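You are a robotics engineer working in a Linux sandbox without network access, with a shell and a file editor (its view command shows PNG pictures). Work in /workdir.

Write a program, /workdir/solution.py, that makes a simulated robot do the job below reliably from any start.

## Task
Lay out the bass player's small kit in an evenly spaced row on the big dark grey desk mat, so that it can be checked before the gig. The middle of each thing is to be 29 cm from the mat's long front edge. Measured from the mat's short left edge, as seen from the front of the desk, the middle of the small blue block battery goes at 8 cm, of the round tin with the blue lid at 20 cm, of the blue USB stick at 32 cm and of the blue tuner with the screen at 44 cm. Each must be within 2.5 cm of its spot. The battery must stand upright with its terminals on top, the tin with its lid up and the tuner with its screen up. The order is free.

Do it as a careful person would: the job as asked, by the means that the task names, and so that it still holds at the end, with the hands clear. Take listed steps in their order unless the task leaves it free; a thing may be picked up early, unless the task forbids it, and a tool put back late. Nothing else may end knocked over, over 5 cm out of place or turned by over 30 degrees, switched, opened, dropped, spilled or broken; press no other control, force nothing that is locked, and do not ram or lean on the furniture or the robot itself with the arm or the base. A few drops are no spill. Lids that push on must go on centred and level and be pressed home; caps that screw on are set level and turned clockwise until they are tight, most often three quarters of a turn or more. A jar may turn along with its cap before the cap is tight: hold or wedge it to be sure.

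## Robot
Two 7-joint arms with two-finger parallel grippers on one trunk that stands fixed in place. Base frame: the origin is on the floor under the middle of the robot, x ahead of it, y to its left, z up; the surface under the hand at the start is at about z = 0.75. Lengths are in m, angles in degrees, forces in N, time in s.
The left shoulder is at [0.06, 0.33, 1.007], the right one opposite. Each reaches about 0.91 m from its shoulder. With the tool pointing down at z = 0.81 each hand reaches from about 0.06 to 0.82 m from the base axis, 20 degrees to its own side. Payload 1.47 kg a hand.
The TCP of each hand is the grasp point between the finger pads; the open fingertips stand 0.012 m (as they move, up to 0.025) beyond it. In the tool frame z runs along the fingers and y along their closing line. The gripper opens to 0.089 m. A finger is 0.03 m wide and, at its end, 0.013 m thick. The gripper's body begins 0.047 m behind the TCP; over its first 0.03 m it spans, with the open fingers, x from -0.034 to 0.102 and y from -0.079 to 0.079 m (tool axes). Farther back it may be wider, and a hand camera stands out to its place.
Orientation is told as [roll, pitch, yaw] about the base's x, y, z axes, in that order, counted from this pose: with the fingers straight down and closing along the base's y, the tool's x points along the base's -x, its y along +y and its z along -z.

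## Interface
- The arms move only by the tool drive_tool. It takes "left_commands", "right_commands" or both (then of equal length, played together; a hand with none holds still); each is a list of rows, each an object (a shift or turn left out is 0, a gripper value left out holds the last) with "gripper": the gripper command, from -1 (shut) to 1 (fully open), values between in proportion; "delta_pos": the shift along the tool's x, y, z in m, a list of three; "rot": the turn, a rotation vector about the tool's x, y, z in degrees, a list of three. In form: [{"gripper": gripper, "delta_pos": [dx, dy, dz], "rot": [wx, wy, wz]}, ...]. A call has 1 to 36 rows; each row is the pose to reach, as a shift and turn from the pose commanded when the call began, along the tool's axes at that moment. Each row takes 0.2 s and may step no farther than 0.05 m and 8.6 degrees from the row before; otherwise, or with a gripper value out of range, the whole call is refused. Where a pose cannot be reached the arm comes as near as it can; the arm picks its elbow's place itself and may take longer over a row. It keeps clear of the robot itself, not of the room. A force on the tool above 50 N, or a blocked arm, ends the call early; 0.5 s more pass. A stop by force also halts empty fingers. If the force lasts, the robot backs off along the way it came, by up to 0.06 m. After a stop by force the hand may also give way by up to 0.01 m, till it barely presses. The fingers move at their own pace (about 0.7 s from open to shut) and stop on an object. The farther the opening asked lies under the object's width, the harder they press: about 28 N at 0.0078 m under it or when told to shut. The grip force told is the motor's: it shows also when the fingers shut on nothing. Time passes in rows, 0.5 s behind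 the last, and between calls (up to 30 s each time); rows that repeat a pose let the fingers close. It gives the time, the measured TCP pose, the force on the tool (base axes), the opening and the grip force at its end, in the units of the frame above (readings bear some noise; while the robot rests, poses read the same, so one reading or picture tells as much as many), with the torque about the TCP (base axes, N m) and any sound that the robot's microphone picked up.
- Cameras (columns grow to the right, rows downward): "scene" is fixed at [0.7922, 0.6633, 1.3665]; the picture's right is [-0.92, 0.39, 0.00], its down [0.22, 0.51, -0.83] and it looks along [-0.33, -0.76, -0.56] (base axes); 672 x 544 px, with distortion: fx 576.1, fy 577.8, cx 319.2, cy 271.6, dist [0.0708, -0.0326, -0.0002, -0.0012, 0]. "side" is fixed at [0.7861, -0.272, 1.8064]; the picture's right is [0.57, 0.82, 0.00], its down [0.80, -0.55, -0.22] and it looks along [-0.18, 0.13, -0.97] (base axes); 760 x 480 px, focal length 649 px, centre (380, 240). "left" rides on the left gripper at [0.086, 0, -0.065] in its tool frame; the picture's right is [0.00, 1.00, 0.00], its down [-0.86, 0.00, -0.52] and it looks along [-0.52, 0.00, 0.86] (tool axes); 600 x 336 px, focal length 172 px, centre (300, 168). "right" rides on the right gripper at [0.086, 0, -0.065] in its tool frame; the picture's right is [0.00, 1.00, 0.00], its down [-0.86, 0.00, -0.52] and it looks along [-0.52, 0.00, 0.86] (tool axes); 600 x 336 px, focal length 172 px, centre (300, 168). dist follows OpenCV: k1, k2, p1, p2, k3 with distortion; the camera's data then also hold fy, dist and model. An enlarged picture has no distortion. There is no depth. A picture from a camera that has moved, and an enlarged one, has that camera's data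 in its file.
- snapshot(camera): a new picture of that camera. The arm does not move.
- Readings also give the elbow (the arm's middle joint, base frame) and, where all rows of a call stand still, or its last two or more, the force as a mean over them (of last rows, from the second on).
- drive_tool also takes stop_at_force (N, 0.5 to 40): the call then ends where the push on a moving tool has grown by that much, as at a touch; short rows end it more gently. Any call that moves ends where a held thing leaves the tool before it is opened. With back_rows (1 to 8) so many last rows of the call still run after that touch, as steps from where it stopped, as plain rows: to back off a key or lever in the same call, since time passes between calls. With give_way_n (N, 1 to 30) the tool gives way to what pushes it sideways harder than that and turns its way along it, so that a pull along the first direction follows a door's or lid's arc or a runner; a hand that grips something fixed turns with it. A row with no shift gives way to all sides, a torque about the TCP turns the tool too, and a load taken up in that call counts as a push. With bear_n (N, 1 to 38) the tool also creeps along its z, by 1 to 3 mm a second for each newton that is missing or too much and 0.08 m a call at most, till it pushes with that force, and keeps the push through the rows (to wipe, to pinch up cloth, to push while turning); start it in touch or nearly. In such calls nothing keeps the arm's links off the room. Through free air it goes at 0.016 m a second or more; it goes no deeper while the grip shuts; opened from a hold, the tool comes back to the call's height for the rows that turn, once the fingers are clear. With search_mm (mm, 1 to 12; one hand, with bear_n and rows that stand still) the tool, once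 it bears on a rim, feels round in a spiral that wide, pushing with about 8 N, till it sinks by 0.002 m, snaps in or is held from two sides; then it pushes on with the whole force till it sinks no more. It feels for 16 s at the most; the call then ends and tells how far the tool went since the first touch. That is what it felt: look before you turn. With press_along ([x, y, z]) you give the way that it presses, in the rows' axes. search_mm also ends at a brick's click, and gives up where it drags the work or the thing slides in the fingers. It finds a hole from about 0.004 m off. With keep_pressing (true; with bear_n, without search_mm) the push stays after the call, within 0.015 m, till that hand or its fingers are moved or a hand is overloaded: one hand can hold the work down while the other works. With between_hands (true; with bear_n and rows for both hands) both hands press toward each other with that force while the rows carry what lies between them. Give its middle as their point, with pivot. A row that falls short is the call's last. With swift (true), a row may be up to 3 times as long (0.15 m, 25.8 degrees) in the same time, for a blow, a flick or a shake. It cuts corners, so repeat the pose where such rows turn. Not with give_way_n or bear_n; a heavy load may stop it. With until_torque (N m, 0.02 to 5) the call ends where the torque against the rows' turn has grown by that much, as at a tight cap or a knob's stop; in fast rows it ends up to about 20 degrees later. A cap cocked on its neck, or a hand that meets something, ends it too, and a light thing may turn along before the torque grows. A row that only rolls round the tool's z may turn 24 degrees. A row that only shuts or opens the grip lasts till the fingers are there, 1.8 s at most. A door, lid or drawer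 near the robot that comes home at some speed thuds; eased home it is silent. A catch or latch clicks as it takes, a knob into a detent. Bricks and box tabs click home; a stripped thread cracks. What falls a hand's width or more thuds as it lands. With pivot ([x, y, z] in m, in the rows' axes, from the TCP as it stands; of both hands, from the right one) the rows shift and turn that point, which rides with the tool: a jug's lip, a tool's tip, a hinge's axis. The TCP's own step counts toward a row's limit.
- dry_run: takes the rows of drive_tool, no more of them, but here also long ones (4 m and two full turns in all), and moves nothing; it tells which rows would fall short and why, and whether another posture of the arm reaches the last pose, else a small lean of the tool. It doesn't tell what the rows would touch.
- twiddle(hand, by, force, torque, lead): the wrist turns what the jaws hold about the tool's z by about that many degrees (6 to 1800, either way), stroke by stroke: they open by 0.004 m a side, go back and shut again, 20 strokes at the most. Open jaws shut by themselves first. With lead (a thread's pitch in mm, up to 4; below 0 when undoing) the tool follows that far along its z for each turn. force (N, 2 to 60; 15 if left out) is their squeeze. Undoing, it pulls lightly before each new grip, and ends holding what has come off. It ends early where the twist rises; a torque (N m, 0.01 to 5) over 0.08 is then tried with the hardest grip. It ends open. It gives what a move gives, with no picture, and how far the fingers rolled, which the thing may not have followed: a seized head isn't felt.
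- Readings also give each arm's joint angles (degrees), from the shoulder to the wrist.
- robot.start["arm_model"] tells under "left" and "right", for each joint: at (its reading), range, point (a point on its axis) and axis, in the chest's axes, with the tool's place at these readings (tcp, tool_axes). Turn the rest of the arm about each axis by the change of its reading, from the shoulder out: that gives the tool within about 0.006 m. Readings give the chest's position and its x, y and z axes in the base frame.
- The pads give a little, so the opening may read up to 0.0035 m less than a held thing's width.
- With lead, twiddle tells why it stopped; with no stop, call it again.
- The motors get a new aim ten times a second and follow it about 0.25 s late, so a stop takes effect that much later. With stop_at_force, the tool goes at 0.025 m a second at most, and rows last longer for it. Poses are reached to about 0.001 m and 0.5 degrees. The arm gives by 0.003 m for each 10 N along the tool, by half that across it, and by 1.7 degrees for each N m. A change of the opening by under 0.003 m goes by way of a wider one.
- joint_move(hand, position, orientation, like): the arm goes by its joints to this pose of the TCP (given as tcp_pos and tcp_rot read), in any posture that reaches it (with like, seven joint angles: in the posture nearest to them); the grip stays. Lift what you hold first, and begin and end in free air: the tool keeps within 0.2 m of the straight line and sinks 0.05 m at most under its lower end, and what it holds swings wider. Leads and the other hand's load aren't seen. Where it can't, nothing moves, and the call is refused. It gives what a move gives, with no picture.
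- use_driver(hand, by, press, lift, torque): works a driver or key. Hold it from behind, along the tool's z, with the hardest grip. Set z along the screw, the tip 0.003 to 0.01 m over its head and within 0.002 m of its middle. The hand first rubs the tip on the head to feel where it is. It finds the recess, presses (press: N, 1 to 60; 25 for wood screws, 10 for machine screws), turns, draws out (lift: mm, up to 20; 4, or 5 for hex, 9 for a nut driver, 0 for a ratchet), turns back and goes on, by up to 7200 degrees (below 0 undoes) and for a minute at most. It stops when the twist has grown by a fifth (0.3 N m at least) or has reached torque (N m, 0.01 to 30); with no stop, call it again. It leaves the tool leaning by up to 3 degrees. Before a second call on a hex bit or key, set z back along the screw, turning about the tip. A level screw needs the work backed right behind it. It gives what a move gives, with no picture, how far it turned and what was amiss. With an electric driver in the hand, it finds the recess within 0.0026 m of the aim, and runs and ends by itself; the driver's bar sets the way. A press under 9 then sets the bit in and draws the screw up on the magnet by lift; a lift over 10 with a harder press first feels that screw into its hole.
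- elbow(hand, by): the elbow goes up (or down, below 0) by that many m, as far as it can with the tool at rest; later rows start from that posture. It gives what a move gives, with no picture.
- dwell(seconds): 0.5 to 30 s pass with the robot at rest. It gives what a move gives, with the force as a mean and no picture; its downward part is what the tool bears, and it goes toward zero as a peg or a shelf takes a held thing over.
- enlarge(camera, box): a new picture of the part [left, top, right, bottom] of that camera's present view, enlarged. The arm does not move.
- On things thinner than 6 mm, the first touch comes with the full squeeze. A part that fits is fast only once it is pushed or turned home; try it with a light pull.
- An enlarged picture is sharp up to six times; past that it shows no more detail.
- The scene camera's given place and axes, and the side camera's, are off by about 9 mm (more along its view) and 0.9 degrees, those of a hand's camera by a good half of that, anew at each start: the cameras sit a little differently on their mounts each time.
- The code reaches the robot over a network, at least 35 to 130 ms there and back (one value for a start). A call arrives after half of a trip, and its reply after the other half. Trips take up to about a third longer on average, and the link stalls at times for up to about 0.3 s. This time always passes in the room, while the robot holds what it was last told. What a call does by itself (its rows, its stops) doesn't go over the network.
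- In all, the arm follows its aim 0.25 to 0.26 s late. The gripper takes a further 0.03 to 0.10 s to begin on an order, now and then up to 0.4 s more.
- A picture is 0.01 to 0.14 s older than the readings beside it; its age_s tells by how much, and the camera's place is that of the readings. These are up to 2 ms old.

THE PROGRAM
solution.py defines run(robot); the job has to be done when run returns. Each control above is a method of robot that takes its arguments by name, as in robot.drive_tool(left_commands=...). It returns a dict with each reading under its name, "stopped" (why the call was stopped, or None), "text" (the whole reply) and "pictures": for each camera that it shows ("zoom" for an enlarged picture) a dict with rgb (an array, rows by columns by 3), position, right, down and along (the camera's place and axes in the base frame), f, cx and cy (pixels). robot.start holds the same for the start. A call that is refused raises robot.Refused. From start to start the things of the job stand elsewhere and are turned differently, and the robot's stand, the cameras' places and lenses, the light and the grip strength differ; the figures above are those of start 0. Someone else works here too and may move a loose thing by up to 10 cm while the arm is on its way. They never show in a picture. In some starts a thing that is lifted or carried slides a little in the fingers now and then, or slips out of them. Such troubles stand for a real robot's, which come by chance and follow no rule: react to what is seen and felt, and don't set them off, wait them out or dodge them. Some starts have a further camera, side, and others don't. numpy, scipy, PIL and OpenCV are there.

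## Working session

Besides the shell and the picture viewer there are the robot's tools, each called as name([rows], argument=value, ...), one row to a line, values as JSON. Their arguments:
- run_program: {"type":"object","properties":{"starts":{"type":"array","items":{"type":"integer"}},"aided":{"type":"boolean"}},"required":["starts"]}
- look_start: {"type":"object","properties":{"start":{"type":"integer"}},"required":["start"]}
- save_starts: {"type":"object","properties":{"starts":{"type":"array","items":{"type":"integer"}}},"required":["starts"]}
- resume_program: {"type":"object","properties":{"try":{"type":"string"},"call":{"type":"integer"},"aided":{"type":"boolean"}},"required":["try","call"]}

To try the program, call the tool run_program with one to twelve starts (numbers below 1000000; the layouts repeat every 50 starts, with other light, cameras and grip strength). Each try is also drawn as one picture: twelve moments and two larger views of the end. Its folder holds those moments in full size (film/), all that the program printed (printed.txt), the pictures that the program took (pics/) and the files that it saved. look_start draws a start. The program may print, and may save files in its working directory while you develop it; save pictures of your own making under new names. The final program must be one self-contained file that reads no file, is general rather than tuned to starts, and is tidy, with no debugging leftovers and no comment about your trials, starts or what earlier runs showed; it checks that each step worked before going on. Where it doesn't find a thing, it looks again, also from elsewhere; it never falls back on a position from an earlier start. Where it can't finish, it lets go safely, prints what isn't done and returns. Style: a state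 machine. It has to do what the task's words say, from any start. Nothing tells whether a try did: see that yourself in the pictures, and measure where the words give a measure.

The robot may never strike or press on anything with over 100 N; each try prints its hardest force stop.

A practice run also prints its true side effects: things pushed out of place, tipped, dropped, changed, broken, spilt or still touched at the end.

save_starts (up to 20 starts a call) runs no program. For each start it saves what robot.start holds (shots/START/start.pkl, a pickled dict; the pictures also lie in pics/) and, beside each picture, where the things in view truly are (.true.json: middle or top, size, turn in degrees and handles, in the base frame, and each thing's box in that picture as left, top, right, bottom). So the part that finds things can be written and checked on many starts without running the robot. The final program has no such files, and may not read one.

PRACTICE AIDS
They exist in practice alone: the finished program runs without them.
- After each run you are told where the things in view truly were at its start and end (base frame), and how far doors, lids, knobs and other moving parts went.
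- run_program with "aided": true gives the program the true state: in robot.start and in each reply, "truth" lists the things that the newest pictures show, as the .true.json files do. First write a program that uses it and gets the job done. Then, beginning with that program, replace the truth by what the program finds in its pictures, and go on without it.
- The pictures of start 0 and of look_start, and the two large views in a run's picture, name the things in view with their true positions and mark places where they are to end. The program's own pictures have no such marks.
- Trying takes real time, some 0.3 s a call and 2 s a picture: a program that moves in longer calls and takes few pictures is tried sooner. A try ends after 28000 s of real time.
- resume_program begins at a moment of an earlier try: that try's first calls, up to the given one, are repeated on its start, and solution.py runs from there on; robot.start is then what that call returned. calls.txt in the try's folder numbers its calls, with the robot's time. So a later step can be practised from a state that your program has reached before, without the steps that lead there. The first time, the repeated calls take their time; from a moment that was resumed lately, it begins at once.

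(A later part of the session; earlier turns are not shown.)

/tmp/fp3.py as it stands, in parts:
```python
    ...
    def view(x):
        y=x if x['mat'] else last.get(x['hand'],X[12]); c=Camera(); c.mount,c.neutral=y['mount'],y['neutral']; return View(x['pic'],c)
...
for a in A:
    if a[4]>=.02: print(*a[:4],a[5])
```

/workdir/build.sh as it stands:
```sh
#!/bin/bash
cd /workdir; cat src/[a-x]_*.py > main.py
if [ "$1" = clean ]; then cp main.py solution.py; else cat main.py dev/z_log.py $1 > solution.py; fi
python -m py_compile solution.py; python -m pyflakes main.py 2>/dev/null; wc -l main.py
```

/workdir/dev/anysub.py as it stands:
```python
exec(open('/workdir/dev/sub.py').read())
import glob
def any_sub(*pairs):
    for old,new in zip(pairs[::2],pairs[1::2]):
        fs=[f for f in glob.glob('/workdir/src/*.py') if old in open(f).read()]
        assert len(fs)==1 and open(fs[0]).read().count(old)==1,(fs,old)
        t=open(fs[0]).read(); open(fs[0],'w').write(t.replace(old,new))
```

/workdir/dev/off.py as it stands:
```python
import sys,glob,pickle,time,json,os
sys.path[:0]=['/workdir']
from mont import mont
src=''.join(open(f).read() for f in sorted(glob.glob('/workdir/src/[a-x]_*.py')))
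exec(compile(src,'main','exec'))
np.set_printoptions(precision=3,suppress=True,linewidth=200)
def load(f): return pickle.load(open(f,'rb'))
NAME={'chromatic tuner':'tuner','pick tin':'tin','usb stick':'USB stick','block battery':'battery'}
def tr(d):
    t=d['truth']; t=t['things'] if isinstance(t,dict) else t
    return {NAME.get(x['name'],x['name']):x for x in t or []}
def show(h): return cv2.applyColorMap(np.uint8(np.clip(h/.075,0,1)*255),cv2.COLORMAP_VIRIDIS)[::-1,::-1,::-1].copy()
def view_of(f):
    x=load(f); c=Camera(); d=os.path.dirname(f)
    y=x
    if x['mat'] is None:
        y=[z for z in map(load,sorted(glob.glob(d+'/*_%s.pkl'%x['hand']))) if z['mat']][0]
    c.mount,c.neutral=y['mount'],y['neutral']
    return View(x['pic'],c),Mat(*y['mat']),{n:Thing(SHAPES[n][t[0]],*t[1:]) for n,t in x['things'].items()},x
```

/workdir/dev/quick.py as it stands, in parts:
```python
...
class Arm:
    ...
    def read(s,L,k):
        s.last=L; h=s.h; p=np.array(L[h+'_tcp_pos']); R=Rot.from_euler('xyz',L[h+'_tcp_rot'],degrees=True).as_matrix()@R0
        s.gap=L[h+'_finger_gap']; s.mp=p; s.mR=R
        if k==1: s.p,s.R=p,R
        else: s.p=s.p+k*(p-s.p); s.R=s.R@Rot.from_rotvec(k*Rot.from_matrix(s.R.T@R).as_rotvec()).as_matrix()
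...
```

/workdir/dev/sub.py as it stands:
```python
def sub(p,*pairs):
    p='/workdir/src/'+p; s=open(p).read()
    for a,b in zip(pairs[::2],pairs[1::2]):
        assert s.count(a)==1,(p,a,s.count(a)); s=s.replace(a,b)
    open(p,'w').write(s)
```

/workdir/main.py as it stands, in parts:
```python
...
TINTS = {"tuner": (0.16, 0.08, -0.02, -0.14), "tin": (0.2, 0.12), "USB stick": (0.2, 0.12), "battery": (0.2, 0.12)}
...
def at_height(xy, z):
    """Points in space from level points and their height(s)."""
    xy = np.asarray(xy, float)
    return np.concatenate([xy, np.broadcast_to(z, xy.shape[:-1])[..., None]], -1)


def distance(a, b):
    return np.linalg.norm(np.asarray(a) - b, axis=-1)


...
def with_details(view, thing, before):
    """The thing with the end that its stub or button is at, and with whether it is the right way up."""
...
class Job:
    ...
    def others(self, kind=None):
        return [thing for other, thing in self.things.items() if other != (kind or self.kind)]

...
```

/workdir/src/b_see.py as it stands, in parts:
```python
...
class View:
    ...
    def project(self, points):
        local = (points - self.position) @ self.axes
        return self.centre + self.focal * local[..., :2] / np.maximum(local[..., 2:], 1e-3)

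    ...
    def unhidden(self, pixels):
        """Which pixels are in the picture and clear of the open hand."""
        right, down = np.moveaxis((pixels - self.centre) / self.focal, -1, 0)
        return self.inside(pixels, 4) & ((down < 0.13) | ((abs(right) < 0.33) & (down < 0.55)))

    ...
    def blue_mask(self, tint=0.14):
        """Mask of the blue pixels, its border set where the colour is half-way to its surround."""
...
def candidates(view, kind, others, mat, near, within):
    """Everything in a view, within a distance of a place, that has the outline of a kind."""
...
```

```bash
cd /workdir; python /tmp/sum.py runs/024_start76 | cut -c1-130; grep -A3 "^POKE" runs/024_start76/log.txt | cut -c1-150; sed -i 's/    if a\[4\]>=.02: print(\*a\[:4\],a\[5\])/    print(*a[:4],round(a[4],3))/' /tmp/fp3.py; OMP_NUM_THREADS=1 python /tmp/fp3.py runs/01[2-57]_* 2>&1 | tail -20
```

```text
== runs/024_start76
  mat Mat(corner=array([0.38981751, 0.03365565]), yaw=np.float64(-1.0937464
      est tin [ 0.536  -0.1696] -8 h 0.023 misfit 0.11 False err [ 0.  -0.6] -84 tilt 0
      est tin [ 0.5369 -0.1697] 2 h 0.023 misfit 0.10 False err [ 0.9 -0.7] -74 tilt 0
  tin r (0.569,-0.162) y180 l0 -> (0.618,-0.175) y180 l0 s4.6 SLIDE
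  tin r (0.585,-0.182) y179 l0 -> (0.670,-0.169) y178 l0 s0.0 
      est tin [ 0.59  -0.168] 0 h 0.023 misfit 0.21 True err [80. -2.] -74 tilt 0
    SEARCH tin right
      est tin [ 0.5092 -0.167 ] 0 h 0.023 misfit 0.25 False err [-0.8 -1. ] -74 tilt 0
      est tin [ 0.5105 -0.1673] 0 h 0.023 misfit 0.21 False err [ 0.5 -1.3] -74 tilt 0
  tin r (0.554,-0.165) y180 l0 -> (0.624,-0.165) y180 l0 s11.2 SLIDE
  tin r (0.580,-0.167) y180 l0 -> (0.670,-0.169) y178 l0 s0.1 
      est tuner [ 0.6414 -0.4087] 178 h 0.017 misfit 0.23 True err [79.4 -0.7] 0 tilt 0
    SEARCH tuner right
    SEARCH tuner right
  tuner r (0.568,-0.408) y180 l10 -> (0.599,-0.391) y180 l10 s3.9 SLIDE
  tuner r (0.594,-0.392) y178 l0 -> (0.668,-0.409) y178 l0 s0.0 
  USB stick r (0.569,-0.287) y180 l0 -> (0.589,-0.292) y180 l0 s3.2 SLIDE
  USB stick r (0.578,-0.290) y178 l0 -> (0.669,-0.289) y178 l0 s0.1 
    REVIEW USB stick right
  looks 17 reach 8 grasp 4 median err 0.9 min j6 24
1433 pictures 7 fits 6 true, of which >8mm 0
runs/012_start8/01_survey_left.pkl USB stick [0.747 0.541] 0.12 0.496
runs/014_start11/16_look_right.pkl tuner [0.391 0.251] 0.16 0.001
runs/014_start11/51_look_left.pkl tuner [0.409 0.281] 0.23 0.0
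runs/014_start11/53_look_right.pkl tuner [0.409 0.281] 0.13 0.0
runs/015_start17/21_look_right.pkl tuner [0.414 0.31 ] 0.18 0.001
runs/017_start57/33_look_left.pkl tuner [0.416 0.295] 0.09 0.001
runs/017_start57/35_look_right.pkl tuner [0.417 0.295] 0.09 0.001
```

```bash
cd /workdir; cat > /tmp/e8.py <<'EOF'
exec(open('/workdir/dev/anysub.py').read())
any_sub('''    return found + covered_candidates(view, kind, others, mat, near, within)


def covered_candidates(view, kind, others, mat, near, within):
    """Flat things of which only plainly blue parts show, on one side of tall clutter or on both."""
''','''    return found


def covered_candidates(view, kind, others, mat, near, within, tint):
    """The like for flat things of which only parts show, on one side of tall clutter or on both."""
''')
any_sub("blue = view.blue_mask(TINTS[kind][0]) & ~view","blue = view.blue_mask(tint) & ~view")
any_sub('''def find_in_survey(''','''def find_again(view, thing, others, mat, within):
    """The thing as a view shows it within a distance of where it was last seen, or None."""
    kind, near = thing.shape.kind, thing.middle
    # A gleam on a finger can look like a thing, so no new place is believed there.
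    found = [fit for fit in candidates(view, kind, others, mat, near, within)
             if distance(fit.middle, near) < 0.02 or view.unhidden(view.project(at_height(fit.body, fit.top)))]
    # A part is weaker proof than the whole: the fainter it is, the nearer it has to be.
    found += covered_candidates(view, kind, others, mat, near, min(within, 0.15), TINTS[kind][0])
    found = found or covered_candidates(view, kind, others, mat, near, 0.03, TINTS[kind][1])
    if not found:
        return None
    return with_details(view, min(found, key=lambda fit: fit.misfit + 2 * distance(fit.middle, near)), thing)


def find_in_survey(''')
any_sub('''            # A gleam on a finger can look like a thing, so no new place is believed there.
            found = [fit for fit in candidates(view, kind, self.others(kind), self.mat, before.middle, within)
                     if distance(fit.body, before.body) < 0.02
                     or view.unhidden(view.project(at_height(fit.body, fit.top)))]
            if found:
                best = min(found, key=lambda fit: fit.misfit + 2 * distance(fit.middle, before.middle))
                self.things[kind] = with_details(view, best, before)
''','''            if found := find_again(view, before, self.others(kind), self.mat, within):
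                self.things[kind] = found
''')
EOF
python /tmp/e8.py; sed -i "s/^CASES=.*/CASES=[('tuner',0.024),('tin',-0.015),('USB stick',-0.01),('tin',0.025)]/" dev/shove.py; ./build.sh dev/shove.py
```

```text
1557 main.py
```

resume_program(try="017_start57", call=181, aided=true)

```text
start 57: the program ran to its end; ended at 684 s after 197 calls; force stops 0; side effects: none; picture: runs/025_start57/film.png
truly, at the start (base frame, m): block battery middle [0.622, 0.234, 0.774], turned -82.0 degrees; desk mat top [0.61, -0.25, 0.755], turned -90.0 degrees; pick tin middle [0.6, 0.32, 0.76], turned -90.0 degrees; usb stick middle [0.63, 0.1, 0.754], turned -90.0 degrees; chromatic tuner middle [0.463, 0.338, 0.758], turned -90.0 degrees; d string middle [0.465, -0.39, 0.81], slid to 0.0 (shut 0.0, open 0.002); a string middle [0.451, -0.391, 0.81], slid to -0.0 (shut 0.0, open 0.002); g string middle [0.479, -0.389, 0.81], slid to 0.0 (shut 0.0, open 0.002); e tuning key middle [0.408, 0.099, 0.773], turned to -0.0 degrees (shut 0.0, open 540.0); e string middle [0.436, -0.392, 0.81], slid to -0.0 (shut 0.0, open 0.002); a tuning key middle [0.419, 0.151, 0.773], turned to -0.0 degrees (shut 0.0, open 540.0); g tuning key middle [0.519, 0.107, 0.773], turned to 0.0 degrees (shut 0.0, open 540.0); tuner power button middle [0.449, 0.304, 0.77], slid to -0.0 (shut 0.0, open 0.002); d tuning key middle [0.506, 0.162, 0.773], turned to 0.0 degrees (shut 0.0, open 540.0); control key middle [0.719, -0.135, 0.782], slid to -0.0 (shut 0.0, open 0.004); system key middle [0.719, -0.159, 0.782], slid to -0.0 (shut 0.0, open 0.004)
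truly, at the end (base frame, m): block battery middle [0.62, -0.049, 0.779], turned -2.0 degrees; desk mat top [0.61, -0.25, 0.755], turned -90.0 degrees; pick tin middle [0.619, -0.168, 0.765], turned -112.0 degrees; usb stick middle [0.618, -0.289, 0.759], turned 178.0 degrees; chromatic tuner middle [0.617, -0.409, 0.763], turned 179.0 degrees; neck pickup knob middle [0.558, -0.722, 0.805], turned to 300.0 degrees (shut 0.0, open 300.0); bass guitar middle [0.459, -0.349, 0.783], turned -91.0 degrees; guitar pick middle [0.565, -0.762, 0.798], turned 90.0 degrees; bridge pickup knob middle [0.578, -0.798, 0.805], turned to 300.0 degrees (shut 0.0, open 300.0); pick middle [0.601, 0.685, 0.751], turned 112.0 degrees; tone knob middle [0.553, -0.825, 0.805], turned to 300.0 degrees (shut 0.0, open 300.0); guitar pick middle [0.367, -0.746, 0.798], turned -160.0 degrees; primary mouse button middle [0.667, -0.711, 0.777], slid to -0.0 (shut 0.0, open 0.001); pick middle [0.635, 0.708, 0.751], turned 9.0 degrees; g string middle [0.479, -0.389, 0.81], slid to -0.0 (shut 0.0, open 0.002); d string middle [0.465, -0.39, 0.81], slid to -0.0 (shut 0.0, open 0.002)
truly, parts that move: d string slides from 0 (shut) to 2 (open) mm: 0 at the start, 0 to 0 on the way, -0 at the end; a string slides from 0 (shut) to 2 (open) mm: -0 at the start, -0 to -0 on the way, 0 at the end; g string slides from 0 (shut) to 2 (open) mm: 0 at the start, 0 to 0 on the way, -0 at the end; e tuning key turns from 0 (shut) to 540 (open) degrees: -0 at the start, -0 to -0 on the way, 0 at the end; e string slides from 0 (shut) to 2 (open) mm: -0 at the start, -0 to -0 on the way, -0 at the end; a tuning key turns from 0 (shut) to 540 (open) degrees: -0 at the start, -0 to -0 on the way, -0 at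 the end; g tuning key turns from 0 (shut) to 540 (open) degrees: 0 at the start, 0 to 0 on the way, 0 at the end; tuner power button slides from 0 (shut) to 2 (open) mm: -0 at the start, -0 to -0 on the way, -0 at the end
The tuner is 43.7 cm from the mat's left edge and 28.6 cm from its front edge.
The USB stick is 31.7 cm from the mat's left edge and 28.4 cm from its front edge.
The tin is 19.7 cm from the mat's left edge and 28.2 cm from its front edge.
The battery is 7.7 cm from the mat's left edge and 28.0 cm from its front edge.
```

```bash
cd /workdir; python /tmp/sum.py runs/025_start57 | cut -c1-130; awk '/^SLIDE|^POKE/{p=1} /^LOOK/{p=0} p' runs/025_start57/log.txt | cut -c1-120; grep -n "string" -c runs/025_start57/printed.txt
```

```text
== runs/025_start57
  mat Mat(corner=array([0.34123834, 0.03433535]), yaw=np.float64(-1.2660178
      est tuner [ 0.5935 -0.4082] 177 h 0.017 misfit 0.16 True err [81.5 -2.2] -1 tilt 0
    SEARCH tuner right
  tuner r (0.519,-0.406) y180 l10 -> (0.549,-0.389) y180 l10 s4.0 SLIDE
  tuner r (0.543,-0.389) y179 l0 -> (0.618,-0.409) y178 l0 s0.0 
      est tin [ 0.4778 -0.1665] -7 h 0.023 misfit 0.12 False err [ 0.8 -0.5] -81 tilt 0
      est tin [ 0.4785 -0.1662] -1 h 0.023 misfit 0.09 False err [ 1.5 -0.2] -75 tilt 0
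  tin r (0.520,-0.155) y195 l0 -> (0.590,-0.155) y195 l0 s6.3 SLIDE
  tin r (0.526,-0.164) y195 l0 -> (0.546,-0.164) y195 l0 s3.1 SLIDE
  tin r (0.546,-0.163) y191 l0 -> (0.620,-0.169) y193 l0 s0.0 
  USB stick r (0.519,-0.284) y180 l0 -> (0.539,-0.289) y180 l0 s3.2 SLIDE
  USB stick r (0.528,-0.287) y178 l0 -> (0.619,-0.289) y178 l0 s0.1 
  tin r (0.521,-0.166) y180 l10 -> (0.541,-0.171) y180 l10 s3.4 SLIDE
  tin r (0.534,-0.171) y181 l0 -> (0.620,-0.169) y178 l0 s0.0 
    REVIEW tin right
  looks 17 reach 9 grasp 4 median err 0.7 min j6 21
SLIDE tuner right
    drive r 434.7 8 [0.5187, -0.4074, 0.7983] [  0  10 180] F [-0.4, 0.0, 0.4] gap 0.0001 19.5 [  1  11 -10 138  10  21 
    drive r 437.3 10 [0.55, -0.3899, 0.7983] [  0  10 180] F [-1.9, 0.1, 6.3] gap 0.0001 22.3 [  3  16 -10 132   9  23 -
SLIDE tin right
    drive r 506.8 8 [0.5199, -0.155, 0.8023] [   0    0 -165] F [-0.4, 0.0, 0.7] gap 0.0001 21.9 [ 17  18   4 123  -2  3
    drive r 511.2 19 [0.5902, -0.1552, 0.7935] [   0    0 -165] F [0.0, 0.0, 0.5] gap 0.0001 22.8 [ 16  30   3 107  -2  
SLIDE tin right
    drive r 524.7 8 [0.527, -0.1634, 0.8023] [   0    0 -165] F [0.5, -0.2, 1.2] gap 0.0 22.1 [ 16  19   4 122  -2  39  
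    drive r 526.7 7 [0.5469, -0.1629, 0.8022] [   0    0 -165] F [-1.9, 0.4, 4.0] gap 0.0 22.0 [ 15  22   4 118  -2  40 
SLIDE USB stick right
    drive r 584.1 8 [0.5195, -0.2841, 0.7883] [  0   0 180] F [-0.7, -0.1, 0.5] gap 0.0003 23.1 [  5  16   0 130   0  34
    drive r 585.9 6 [0.539, -0.2887, 0.788] [   0    0 -180] F [-2.3, 1.6, 5.5] gap 0.0003 22.0 [  5  18   0 126   0  36
SLIDE tin right
    drive r 651.7 8 [0.5212, -0.1655, 0.8047] [   0   10 -180] F [0.2, 0.1, 1.1] gap 0.0 22.3 [ 11  14   9 133 -14  25  
    drive r 653.5 6 [0.5406, -0.1703, 0.8044] [   0   10 -180] F [-2.6, 1.1, 6.1] gap 0.0 22.3 [ 10  16   9 129 -13  26 
0
```

```bash
cd /workdir; ./build.sh; rm -rf src_v025; cp -r src src_v025; awk 'length>120' main.py | wc -l
```

```text
1557 main.py
0
```

run_program(starts=[100,102,105,108,111,114,117,120,124,128,131,183], aided=true)

```text
start 100: the program ran to its end; ended at 376 s after 259 calls; force stops 0; side effects: none; picture: runs/026_start100/film.png
truly, at the start (base frame, m): block battery middle [0.618, 0.188, 0.774], turned -127.0 degrees; desk mat top [0.61, -0.3, 0.755], turned -90.0 degrees; pick tin middle [0.6, 0.27, 0.76], turned -90.0 degrees; usb stick middle [0.63, 0.05, 0.754], turned -90.0 degrees; chromatic tuner middle [0.508, 0.268, 0.758], turned -90.0 degrees; a tuning key middle [0.419, 0.101, 0.773], turned to -0.0 degrees (shut 0.0, open 540.0); d tuning key middle [0.506, 0.112, 0.773], turned to 0.0 degrees (shut 0.0, open 540.0); e tuning key middle [0.408, 0.049, 0.773], turned to -0.0 degrees (shut 0.0, open 540.0); g tuning key middle [0.519, 0.057, 0.773], turned to 0.0 degrees (shut 0.0, open 540.0); e string middle [0.436, -0.442, 0.81], slid to -0.0 (shut 0.0, open 0.002); a string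 middle [0.451, -0.441, 0.81], slid to -0.0 (shut 0.0, open 0.002); d string middle [0.465, -0.44, 0.81], slid to 0.0 (shut 0.0, open 0.002); g string middle [0.479, -0.439, 0.81], slid to 0.0 (shut 0.0, open 0.002); pick tin lid middle [0.6, 0.27, 0.769], turned -90.0 degrees; ribbed desk mat middle [0.572, -0.422, 0.752], turned -91.0 degrees; bass a piano key middle [0.741, 0.175, 0.777], slid to -0.0 (shut 0.0, open 0.006)
truly, at the end (base frame, m): block battery middle [0.621, -0.099, 0.779], turned 179.0 degrees; desk mat top [0.61, -0.3, 0.755], turned -90.0 degrees; pick tin middle [0.619, -0.219, 0.765], turned -106.0 degrees; usb stick middle [0.618, -0.339, 0.759], turned 179.0 degrees; chromatic tuner middle [0.616, -0.46, 0.763], turned 178.0 degrees; bass guitar middle [0.458, -0.399, 0.783], turned -91.0 degrees; neck pickup knob middle [0.558, -0.772, 0.805], turned to 300.0 degrees (shut 0.0, open 300.0); g string middle [0.479, -0.439, 0.81], slid to 0.0 (shut 0.0, open 0.002); d string middle [0.465, -0.44, 0.81], slid to 0.0 (shut 0.0, open 0.002); a string middle [0.451, -0.441, 0.81], slid to -0.0 (shut 0.0, open 0.002); pick middle [0.601, 0.635, 0.751], turned 112.0 degrees; e string middle [0.436, -0.442, 0.81], slid to -0.0 (shut 0.0, open 0.002); guitar pick middle [0.565, -0.812, 0.798], turned 90.0 degrees; pick middle [0.635, 0.658, 0.751], turned 9.0 degrees; tuner power button middle [0.583, -0.445, 0.775], slid to -0.0 (shut 0.0, open 0.002); keypad full stop key middle [0.719, -0.573, 0.782], slid to -0.0 (shut 0.0, open 0.004)
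truly, parts that move: a tuning key turns from 0 (shut) to 540 (open) degrees: -0 at the start, -0 to -0 on the way, -0 at the end; d tuning key turns from 0 (shut) to 540 (open) degrees: 0 at the start, 0 to 0 on the way, 0 at the end; e tuning key turns from 0 (shut) to 540 (open) degrees: -0 at the start, -0 to -0 on the way, -0 at the end; g tuning key turns from 0 (shut) to 540 (open) degrees: 0 at the start, 0 to 0 on the way, 0 at the end; e string slides from 0 (shut) to 2 (open) mm: -0 at the start, -0 to -0 on the way, -0 at the end; a string slides from 0 (shut) to 2 (open) mm: -0 at the start, -0 to -0 on the way, -0 at the end; d string slides from 0 (shut) to 2 (open) mm: 0 at the start, 0 to 0 on the way, 0 at the end; g string slides from 0 (shut) to 2 (open) mm: 0 at the start, 0 to 0 on the way, 0 at the end
The tuner is 43.7 cm from the mat's left edge and 28.7 cm from its front edge.
The USB stick is 31.7 cm from the mat's left edge and 28.6 cm from its front edge.
The tin is 19.7 cm from the mat's left edge and 28.4 cm from its front edge.
The battery is 7.7 cm from the mat's left edge and 28.3 cm from its front edge.

start 102: the program ran to its end; ended at 217 s after 113 calls; force stops 0; side effects: none; picture: runs/026_start102/film.png
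truly, at the start (base frame, m): block battery middle [0.68, 0.15, 0.774], turned -90.0 degrees; desk mat top [0.66, -0.3, 0.755], turned -90.0 degrees; pick tin middle [0.65, 0.27, 0.76], turned -90.0 degrees; usb stick middle [0.68, 0.05, 0.754], turned -90.0 degrees; chromatic tuner middle [0.541, 0.264, 0.758], turned -90.0 degrees; a tuning key middle [0.469, 0.101, 0.773], turned to -0.0 degrees (shut 0.0, open 540.0); e string middle [0.486, -0.442, 0.81], slid to -0.0 (shut 0.0, open 0.002); a string middle [0.501, -0.441, 0.81], slid to -0.0 (shut 0.0, open 0.002); tuner power button middle [0.527, 0.23, 0.77], slid to -0.0 (shut 0.0, open 0.002); d string middle [0.515, -0.44, 0.81], slid to 0.0 (shut 0.0, open 0.002); g string middle [0.529, -0.439, 0.81], slid to 0.0 (shut 0.0, open 0.002); e tuning key middle [0.458, 0.049, 0.773], turned to -0.0 degrees (shut 0.0, open 540.0); d tuning key middle [0.556, 0.112, 0.773], turned to 0.0 degrees (shut 0.0, open 540.0); g tuning key middle [0.569, 0.057, 0.773], turned to 0.0 degrees (shut 0.0, open 540.0); pick tin lid middle [0.65, 0.27, 0.769], turned -90.0 degrees; ribbed desk mat middle [0.622, -0.422, 0.752], turned -91.0 degrees
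truly, at the end (base frame, m): block battery middle [0.67, -0.099, 0.779], turned -1.0 degrees; desk mat top [0.66, -0.3, 0.755], turned -90.0 degrees; pick tin middle [0.668, -0.22, 0.765], turned -166.0 degrees; usb stick middle [0.668, -0.339, 0.759], turned 178.0 degrees; chromatic tuner middle [0.667, -0.459, 0.763], turned 179.0 degrees; bass guitar middle [0.508, -0.399, 0.783], turned -91.0 degrees; d string middle [0.515, -0.44, 0.81], slid to 0.0 (shut 0.0, open 0.002); a string middle [0.501, -0.441, 0.81], slid to -0.0 (shut 0.0, open 0.002); g string middle [0.529, -0.439, 0.81], slid to 0.0 (shut 0.0, open 0.002); e string middle [0.486, -0.442, 0.81], slid to -0.0 (shut 0.0, open 0.002); neck pickup knob middle [0.608, -0.772, 0.805], turned to 300.0 degrees (shut 0.0, open 300.0); guitar pick middle [0.417, -0.796, 0.798], turned -160.0 degrees; guitar pick middle [0.615, -0.812, 0.798], turned 90.0 degrees; tuner power button middle [0.633, -0.445, 0.775], slid to -0.0 (shut 0.0, open 0.002); bridge pickup knob middle [0.628, -0.848, 0.805], turned to 300.0 degrees (shut 0.0, open 300.0); tone knob middle [0.603, -0.875, 0.805], turned to 300.0 degrees (shut 0.0, open 300.0)
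truly, parts that move: a tuning key turns from 0 (shut) to 540 (open) degrees: -0 at the start, -0 to -0 on the way, -0 at the end; e string slides from 0 (shut) to 2 (open) mm: -0 at the start, -0 to -0 on the way, -0 at the end; a string slides from 0 (shut) to 2 (open) mm: -0 at the start, -0 to -0 on the way, -0 at the end; tuner power button slides from 0 (shut) to 2 (open) mm: -0 at the start, -0 to -0 on the way, -0 at the end; d string slides from 0 (shut) to 2 (open) mm: 0 at the start, 0 to 0 on the way, 0 at the end; g string slides from 0 (shut) to 2 (open) mm: 0 at the start, 0 to 0 on the way, 0 at the end; e tuning key turns from 0 (shut) to 540 (open) degrees: -0 at the start, -0 to -0 on the way, -0 at the end; d tuning key turns from 0 (shut) to 540 (open) degrees: 0 at the start, 0 to 0 on the way, 0 at the end
The tuner is 43.7 cm from the mat's left edge and 28.7 cm from its front edge.
The USB stick is 31.7 cm from the mat's left edge and 28.5 cm from its front edge.
The tin is 19.7 cm from the mat's left edge and 28.3 cm from its front edge.
The battery is 7.7 cm from the mat's left edge and 28.2 cm from its front edge.

start 105: the program ran to its end; ended at 356 s after 200 calls; force stops 0; side effects: none; picture: runs/026_start105/film.png
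truly, at the start (base frame, m): block battery middle [0.68, 0.2, 0.774], turned -90.0 degrees; desk mat top [0.66, -0.25, 0.755], turned -90.0 degrees; pick tin middle [0.65, 0.32, 0.76], turned -90.0 degrees; usb stick middle [0.68, 0.1, 0.754], turned -90.0 degrees; chromatic tuner middle [0.532, 0.32, 0.758], turned -90.0 degrees; e string middle [0.486, -0.392, 0.81], slid to -0.0 (shut 0.0, open 0.002); a string middle [0.501, -0.391, 0.81], slid to -0.0 (shut 0.0, open 0.002); d string middle [0.515, -0.39, 0.81], slid to 0.0 (shut 0.0, open 0.002); g string middle [0.529, -0.389, 0.81], slid to 0.0 (shut 0.0, open 0.002); e tuning key middle [0.458, 0.099, 0.773], turned to -0.0 degrees (shut 0.0, open 540.0); g tuning key middle [0.569, 0.107, 0.773], turned to 0.0 degrees (shut 0.0, open 540.0); a tuning key middle [0.469, 0.151, 0.773], turned to -0.0 degrees (shut 0.0, open 540.0); ribbed desk mat middle [0.622, -0.372, 0.752], turned -91.0 degrees; control key middle [0.769, -0.135, 0.782], slid to -0.0 (shut 0.0, open 0.004); system key middle [0.769, -0.159, 0.782], slid to -0.0 (shut 0.0, open 0.004); alt key middle [0.769, -0.183, 0.782], slid to -0.0 (shut 0.0, open 0.004)
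truly, at the end (base frame, m): block battery middle [0.67, -0.048, 0.779], turned 179.0 degrees; desk mat top [0.66, -0.25, 0.755], turned -90.0 degrees; pick tin middle [0.67, -0.169, 0.765], turned -121.0 degrees; usb stick middle [0.668, -0.289, 0.759], turned 179.0 degrees; chromatic tuner middle [0.669, -0.407, 0.763], turned 179.0 degrees; bass guitar middle [0.508, -0.349, 0.783], turned -91.0 degrees; neck pickup knob middle [0.608, -0.722, 0.805], turned to 300.0 degrees (shut 0.0, open 300.0); guitar pick middle [0.417, -0.746, 0.798], turned -160.0 degrees; guitar pick middle [0.615, -0.762, 0.798], turned 90.0 degrees; bridge pickup knob middle [0.628, -0.798, 0.805], turned to 300.0 degrees (shut 0.0, open 300.0); tone knob middle [0.603, -0.825, 0.805], turned to 300.0 degrees (shut 0.0, open 300.0); pick middle [0.651, 0.685, 0.751], turned 112.0 degrees; a string middle [0.501, -0.391, 0.81], slid to -0.0 (shut 0.0, open 0.002); d string middle [0.515, -0.39, 0.81], slid to 0.0 (shut 0.0, open 0.002); e string middle [0.486, -0.392, 0.81], slid to -0.0 (shut 0.0, open 0.002); g string middle [0.529, -0.389, 0.81], slid to 0.0 (shut 0.0, open 0.002)
truly, parts that move: e string slides from 0 (shut) to 2 (open) mm: -0 at the start, -0 to -0 on the way, -0 at the end; a string slides from 0 (shut) to 2 (open) mm: -0 at the start, -0 to -0 on the way, -0 at the end; d string slides from 0 (shut) to 2 (open) mm: 0 at the start, 0 to 0 on the way, 0 at the end; g string slides from 0 (shut) to 2 (open) mm: 0 at the start, 0 to 0 on the way, 0 at the end; e tuning key turns from 0 (shut) to 540 (open) degrees: -0 at the start, -0 to -0 on the way, -0 at the end; g tuning key turns from 0 (shut) to 540 (open) degrees: 0 at the start, 0 to 0 on the way, 0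 at the end; a tuning key turns from 0 (shut) to 540 (open) degrees: -0 at the start, -0 to -0 on the way, -0 at the end; control key slides from 0 (shut) to 4 (open) mm: -0 at the start, -0 to -0 on the way, -0 at the end
CARRY: the tuner has slipped
CARRY: stopped in row 9 (right hand): the held thing left the tool; the commanded pose is now the measured one
CARRY: the USB stick has slipped
The tuner is 43.5 cm from the mat's left edge and 28.7 cm from its front edge.
The USB stick is 31.7 cm from the mat's left edge and 28.5 cm from its front edge.
The tin is 19.8 cm from the mat's left edge and 28.5 cm from its front edge.
The battery is 7.6 cm from the mat's left edge and 28.2 cm from its front edge.

start 108: the program ran to its end; ended at 323 s after 188 calls; force stops 0; side effects: none; picture: runs/026_start108/film.png
truly, at the start (base frame, m): block battery middle [0.68, 0.15, 0.774], turned -90.0 degrees; desk mat top [0.66, -0.3, 0.755], turned -90.0 degrees; pick tin middle [0.65, 0.27, 0.76], turned -90.0 degrees; usb stick middle [0.68, 0.05, 0.754], turned -90.0 degrees; chromatic tuner middle [0.56, 0.26, 0.758], turned -90.0 degrees; g string middle [0.529, -0.439, 0.81], slid to 0.0 (shut 0.0, open 0.002); d string middle [0.515, -0.44, 0.81], slid to 0.0 (shut 0.0, open 0.002); a string middle [0.501, -0.441, 0.81], slid to -0.0 (shut 0.0, open 0.002); e string middle [0.486, -0.442, 0.81], slid to -0.0 (shut 0.0, open 0.002); ribbed desk mat middle [0.622, -0.422, 0.752], turned -91.0 degrees; a tuning key middle [0.469, 0.101, 0.773], turned to -0.0 degrees (shut 0.0, open 540.0); e tuning key middle [0.458, 0.049, 0.773], turned to -0.0 degrees (shut 0.0, open 540.0); space bar middle [0.769, -0.304, 0.782], slid to -0.0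 (shut 0.0, open 0.004); second alt key middle [0.769, -0.375, 0.782], slid to -0.0 (shut 0.0, open 0.004); d tuning key middle [0.556, 0.112, 0.773], turned to 0.0 degrees (shut 0.0, open 540.0); alt key middle [0.769, -0.233, 0.782], slid to -0.0 (shut 0.0, open 0.004)
truly, at the end (base frame, m): block battery middle [0.672, -0.1, 0.779], turned -151.0 degrees; desk mat top [0.66, -0.3, 0.755], turned -90.0 degrees; pick tin middle [0.67, -0.219, 0.765], turned -166.0 degrees; usb stick middle [0.67, -0.338, 0.759], turned 179.0 degrees; chromatic tuner middle [0.668, -0.459, 0.763], turned 179.0 degrees; bass guitar middle [0.508, -0.399, 0.783], turned -91.0 degrees; neck pickup knob middle [0.608, -0.772, 0.805], turned to 300.0 degrees (shut 0.0, open 300.0); d string middle [0.515, -0.44, 0.81], slid to 0.0 (shut 0.0, open 0.002); a string middle [0.501, -0.441, 0.81], slid to -0.0 (shut 0.0, open 0.002); g string middle [0.529, -0.439, 0.81], slid to 0.0 (shut 0.0, open 0.002); e string middle [0.486, -0.442, 0.81], slid to -0.0 (shut 0.0, open 0.002); guitar pick middle [0.417, -0.796, 0.798], turned -160.0 degrees; guitar pick middle [0.615, -0.812, 0.798], turned 90.0 degrees; tuner power button middle [0.635, -0.444, 0.775], slid to -0.0 (shut 0.0, open 0.002); bridge pickup knob middle [0.628, -0.848, 0.805], turned to 300.0 degrees (shut 0.0, open 300.0); tone knob middle [0.603, -0.875, 0.805], turned to 300.0 degrees (shut 0.0, open 300.0)
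truly, parts that move: g string slides from 0 (shut) to 2 (open) mm: 0 at the start, 0 to 0 on the way, 0 at the end; d string slides from 0 (shut) to 2 (open) mm: 0 at the start, 0 to 0 on the way, 0 at the end; a string slides from 0 (shut) to 2 (open) mm: -0 at the start, -0 to -0 on the way, -0 at the end; e string slides from 0 (shut) to 2 (open) mm: -0 at the start, -0 to -0 on the way, -0 at the end; a tuning key turns from 0 (shut) to 540 (open) degrees: -0 at the start, -0 to -0 on the way, -0 at the end; e tuning key turns from 0 (shut) to 540 (open) degrees: -0 at the start, -0 to -0 on the way, -0 at the end; space bar slides from 0 (shut) to 4 (open) mm: -0 at the start, -0 to -0 on the way, -0 at the end; second alt key slides from 0 (shut) to 4 (open) mm: -0 at the start, -0 to -0 on the way, -0 at the end
CARRY: stopped in row 16 (right hand): the held thing left the tool; the commanded pose is now the measured one
The tuner is 43.7 cm from the mat's left edge and 28.7 cm from its front edge.
The USB stick is 31.7 cm from the mat's left edge and 28.6 cm from its front edge.
The tin is 19.7 cm from the mat's left edge and 28.4 cm from its front edge.
The battery is 7.9 cm from the mat's left edge and 28.3 cm from its front edge.

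start 111: the program ran to its end; ended at 217 s after 113 calls; force stops 0; side effects: none; picture: runs/026_start111/film.png
truly, at the start (base frame, m): block battery middle [0.623, 0.19, 0.774], turned 177.0 degrees; desk mat top [0.61, -0.3, 0.755], turned -90.0 degrees; pick tin middle [0.6, 0.27, 0.76], turned -90.0 degrees; usb stick middle [0.63, 0.05, 0.754], turned -90.0 degrees; chromatic tuner middle [0.477, 0.27, 0.758], turned -90.0 degrees; pick middle [0.601, 0.635, 0.751], turned 112.0 degrees; pick middle [0.635, 0.658, 0.751], turned 9.0 degrees; slop bowl middle [0.62, 0.805, 0.779], turned -90.0 degrees; e string middle [0.436, -0.442, 0.81], slid to -0.0 (shut 0.0, open 0.002); a string middle [0.451, -0.441, 0.81], slid to -0.0 (shut 0.0, open 0.002); d string middle [0.465, -0.44, 0.81], slid to 0.0 (shut 0.0, open 0.002); g string middle [0.479, -0.439, 0.81], slid to 0.0 (shut 0.0, open 0.002); pick middle [0.696, 0.546, 0.75], turned 147.0 degrees; saucer middle [0.745, 0.675, 0.758], turned -90.0 degrees; pick middle [0.709, 0.504, 0.75], turned -36.0 degrees; ribbed desk mat middle [0.572, -0.422, 0.752], turned -91.0 degrees
truly, at the end (base frame, m): block battery middle [0.621, -0.1, 0.779], turned 179.0 degrees; desk mat top [0.61, -0.3, 0.755], turned -90.0 degrees; pick tin middle [0.619, -0.219, 0.765], turned -91.0 degrees; usb stick middle [0.617, -0.339, 0.759], turned 178.0 degrees; chromatic tuner middle [0.616, -0.458, 0.763], turned 179.0 degrees; bass guitar middle [0.458, -0.399, 0.783], turned -91.0 degrees; neck pickup knob middle [0.558, -0.772, 0.805], turned to 300.0 degrees (shut 0.0, open 300.0); g string middle [0.479, -0.439, 0.81], slid to 0.0 (shut 0.0, open 0.002); d string middle [0.465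, -0.44, 0.81], slid to 0.0 (shut 0.0, open 0.002); a string middle [0.451, -0.441, 0.81], slid to -0.0 (shut 0.0, open 0.002); pick middle [0.601, 0.635, 0.751], turned 112.0 degrees; e string middle [0.436, -0.442, 0.81], slid to -0.0 (shut 0.0, open 0.002); guitar pick middle [0.565, -0.812, 0.798], turned 90.0 degrees; pick middle [0.635, 0.658, 0.751], turned 9.0 degrees; tuner power button middle [0.582, -0.444, 0.775], slid to -0.0 (shut 0.0, open 0.002); keypad full stop key middle [0.719, -0.573, 0.782], slid to -0.0 (shut 0.0, open 0.004)
truly, parts that move: e string slides from 0 (shut) to 2 (open) mm: -0 at the start, -0 to -0 on the way, -0 at the end; a string slides from 0 (shut) to 2 (open) mm: -0 at the start, -0 to -0 on the way, -0 at the end; d string slides from 0 (shut) to 2 (open) mm: 0 at the start, 0 to 0 on the way, 0 at the end; g string slides from 0 (shut) to 2 (open) mm: 0 at the start, 0 to 0 on the way, 0 at the end; neck pickup knob turns from 0 (shut) to 300 (open) degrees: 300 at the start, 300 to 300 on the way, 300 at the end; keypad full stop key slides from 0 (shut) to 4 (open) mm: -0 at the start, -0 to -0 on the way, -0 at the end; bridge pickup knob turns from 0 (shut) to 300 (open) degrees: 300 at the start, 300 to 300 on the way, 300 at the end; tuner power button slides from 0 (shut) to 2 (open) mm: -0 at the start, -0 to -0 on the way, -0 at the end
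The tuner is 43.6 cm from the mat's left edge and 28.6 cm from its front edge.
The USB stick is 31.6 cm from the mat's left edge and 28.5 cm from its front edge.
The tin is 19.7 cm from the mat's left edge and 28.4 cm from its front edge.
The battery is 7.8 cm from the mat's left edge and 28.4 cm from its front edge.

start 114: the program ran to its end; ended at 503 s after 343 calls; force stops 0; side effects: none; picture: runs/026_start114/film.png
truly, at the start (base frame, m): block battery middle [0.693, 0.231, 0.774], turned -166.0 degrees; desk mat top [0.66, -0.25, 0.755], turned -90.0 degrees; pick tin middle [0.65, 0.32, 0.76], turned -90.0 degrees; usb stick middle [0.698, 0.135, 0.754], turned -90.0 degrees; chromatic tuner middle [0.546, 0.336, 0.758], turned -90.0 degrees; a tuning key middle [0.469, 0.151, 0.773], turned to -0.0 degrees (shut 0.0, open 540.0); d tuning key middle [0.556, 0.162, 0.773], turned to 0.0 degrees (shut 0.0, open 540.0); e tuning key middle [0.458, 0.099, 0.773], turned to -0.0 degrees (shut 0.0, open 540.0); tuner power button middle [0.532, 0.302, 0.77], slid to -0.0 (shut 0.0, open 0.002); g tuning key middle [0.569, 0.107, 0.773], turned to 0.0 degrees (shut 0.0, open 540.0); e string middle [0.486, -0.392, 0.81], slid to -0.0 (shut 0.0, open 0.002); a string middle [0.501, -0.391, 0.81], slid to -0.0 (shut 0.0, open 0.002); d string middle [0.515, -0.39, 0.81], slid to 0.0 (shut 0.0, open 0.002); g string middle [0.529, -0.389, 0.81], slid to 0.0 (shut 0.0, open 0.002); pick tin lid middle [0.65, 0.32, 0.769], turned -90.0 degrees; ribbed desk mat middle [0.622, -0.372, 0.752], turned -91.0 degrees
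truly, at the end (base frame, m): block battery middle [0.671, -0.05, 0.779], turned 179.0 degrees; desk mat top [0.66, -0.25, 0.755], turned -90.0 degrees; pick tin middle [0.671, -0.17, 0.765], turned -121.0 degrees; usb stick middle [0.521, -0.007, 0.759], turned -32.0 degrees; chromatic tuner middle [0.668, -0.409, 0.763], turned 179.0 degrees; bass guitar middle [0.508, -0.349, 0.783], turned -91.0 degrees; neck pickup knob middle [0.608, -0.722, 0.805], turned to 300.0 degrees (shut 0.0, open 300.0); guitar pick middle [0.417, -0.746, 0.798], turned -160.0 degrees; guitar pick middle [0.615, -0.762, 0.798], turned 90.0 degrees; bridge pickup knob middle [0.628, -0.798, 0.805], turned to 300.0 degrees (shut 0.0, open 300.0); tone knob middle [0.603, -0.825, 0.805], turned to 300.0 degrees (shut 0.0, open 300.0); pick middle [0.651, 0.685, 0.751], turned 112.0 degrees; a string middle [0.501, -0.391, 0.81], slid to -0.0 (shut 0.0, open 0.002); d string middle [0.515, -0.39, 0.81], slid to 0.0 (shut 0.0, open 0.002); e string middle [0.486, -0.392, 0.81], slid to -0.0 (shut 0.0, open 0.002); g string middle [0.529, -0.389, 0.81], slid to 0.0 (shut 0.0, open 0.002)
truly, parts that move: a tuning key turns from 0 (shut) to 540 (open) degrees: -0 at the start, -0 to -0 on the way, -0 at the end; d tuning key turns from 0 (shut) to 540 (open) degrees: 0 at the start, 0 to 0 on the way, 0 at the end; e tuning key turns from 0 (shut) to 540 (open) degrees: -0 at the start, -0 to -0 on the way, -0 at the end; tuner power button slides from 0 (shut) to 2 (open) mm: -0 at the start, -0 to -0 on the way, -0 at the end; g tuning key turns from 0 (shut) to 540 (open) degrees: 0 at the start, 0 to 0 on the way, 0 at the end; e string slides from 0 (shut) to 2 (open) mm: -0 at the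 start, -0 to -0 on the way, -0 at the end; a string slides from 0 (shut) to 2 (open) mm: -0 at the start, -0 to -0 on the way, -0 at the end; d string slides from 0 (shut) to 2 (open) mm: 0 at the start, 0 to 0 on the way, 0 at the end
The tuner is 43.7 cm from the mat's left edge and 28.6 cm from its front edge.
Not done: the USB stick is not standing on its spot.
The tin is 19.8 cm from the mat's left edge and 28.6 cm from its front edge.
The battery is 7.8 cm from the mat's left edge and 28.3 cm from its front edge.

start 117: the program ran to its end; ended at 244 s after 135 calls; force stops 0; side effects: none; picture: runs/026_start117/film.png
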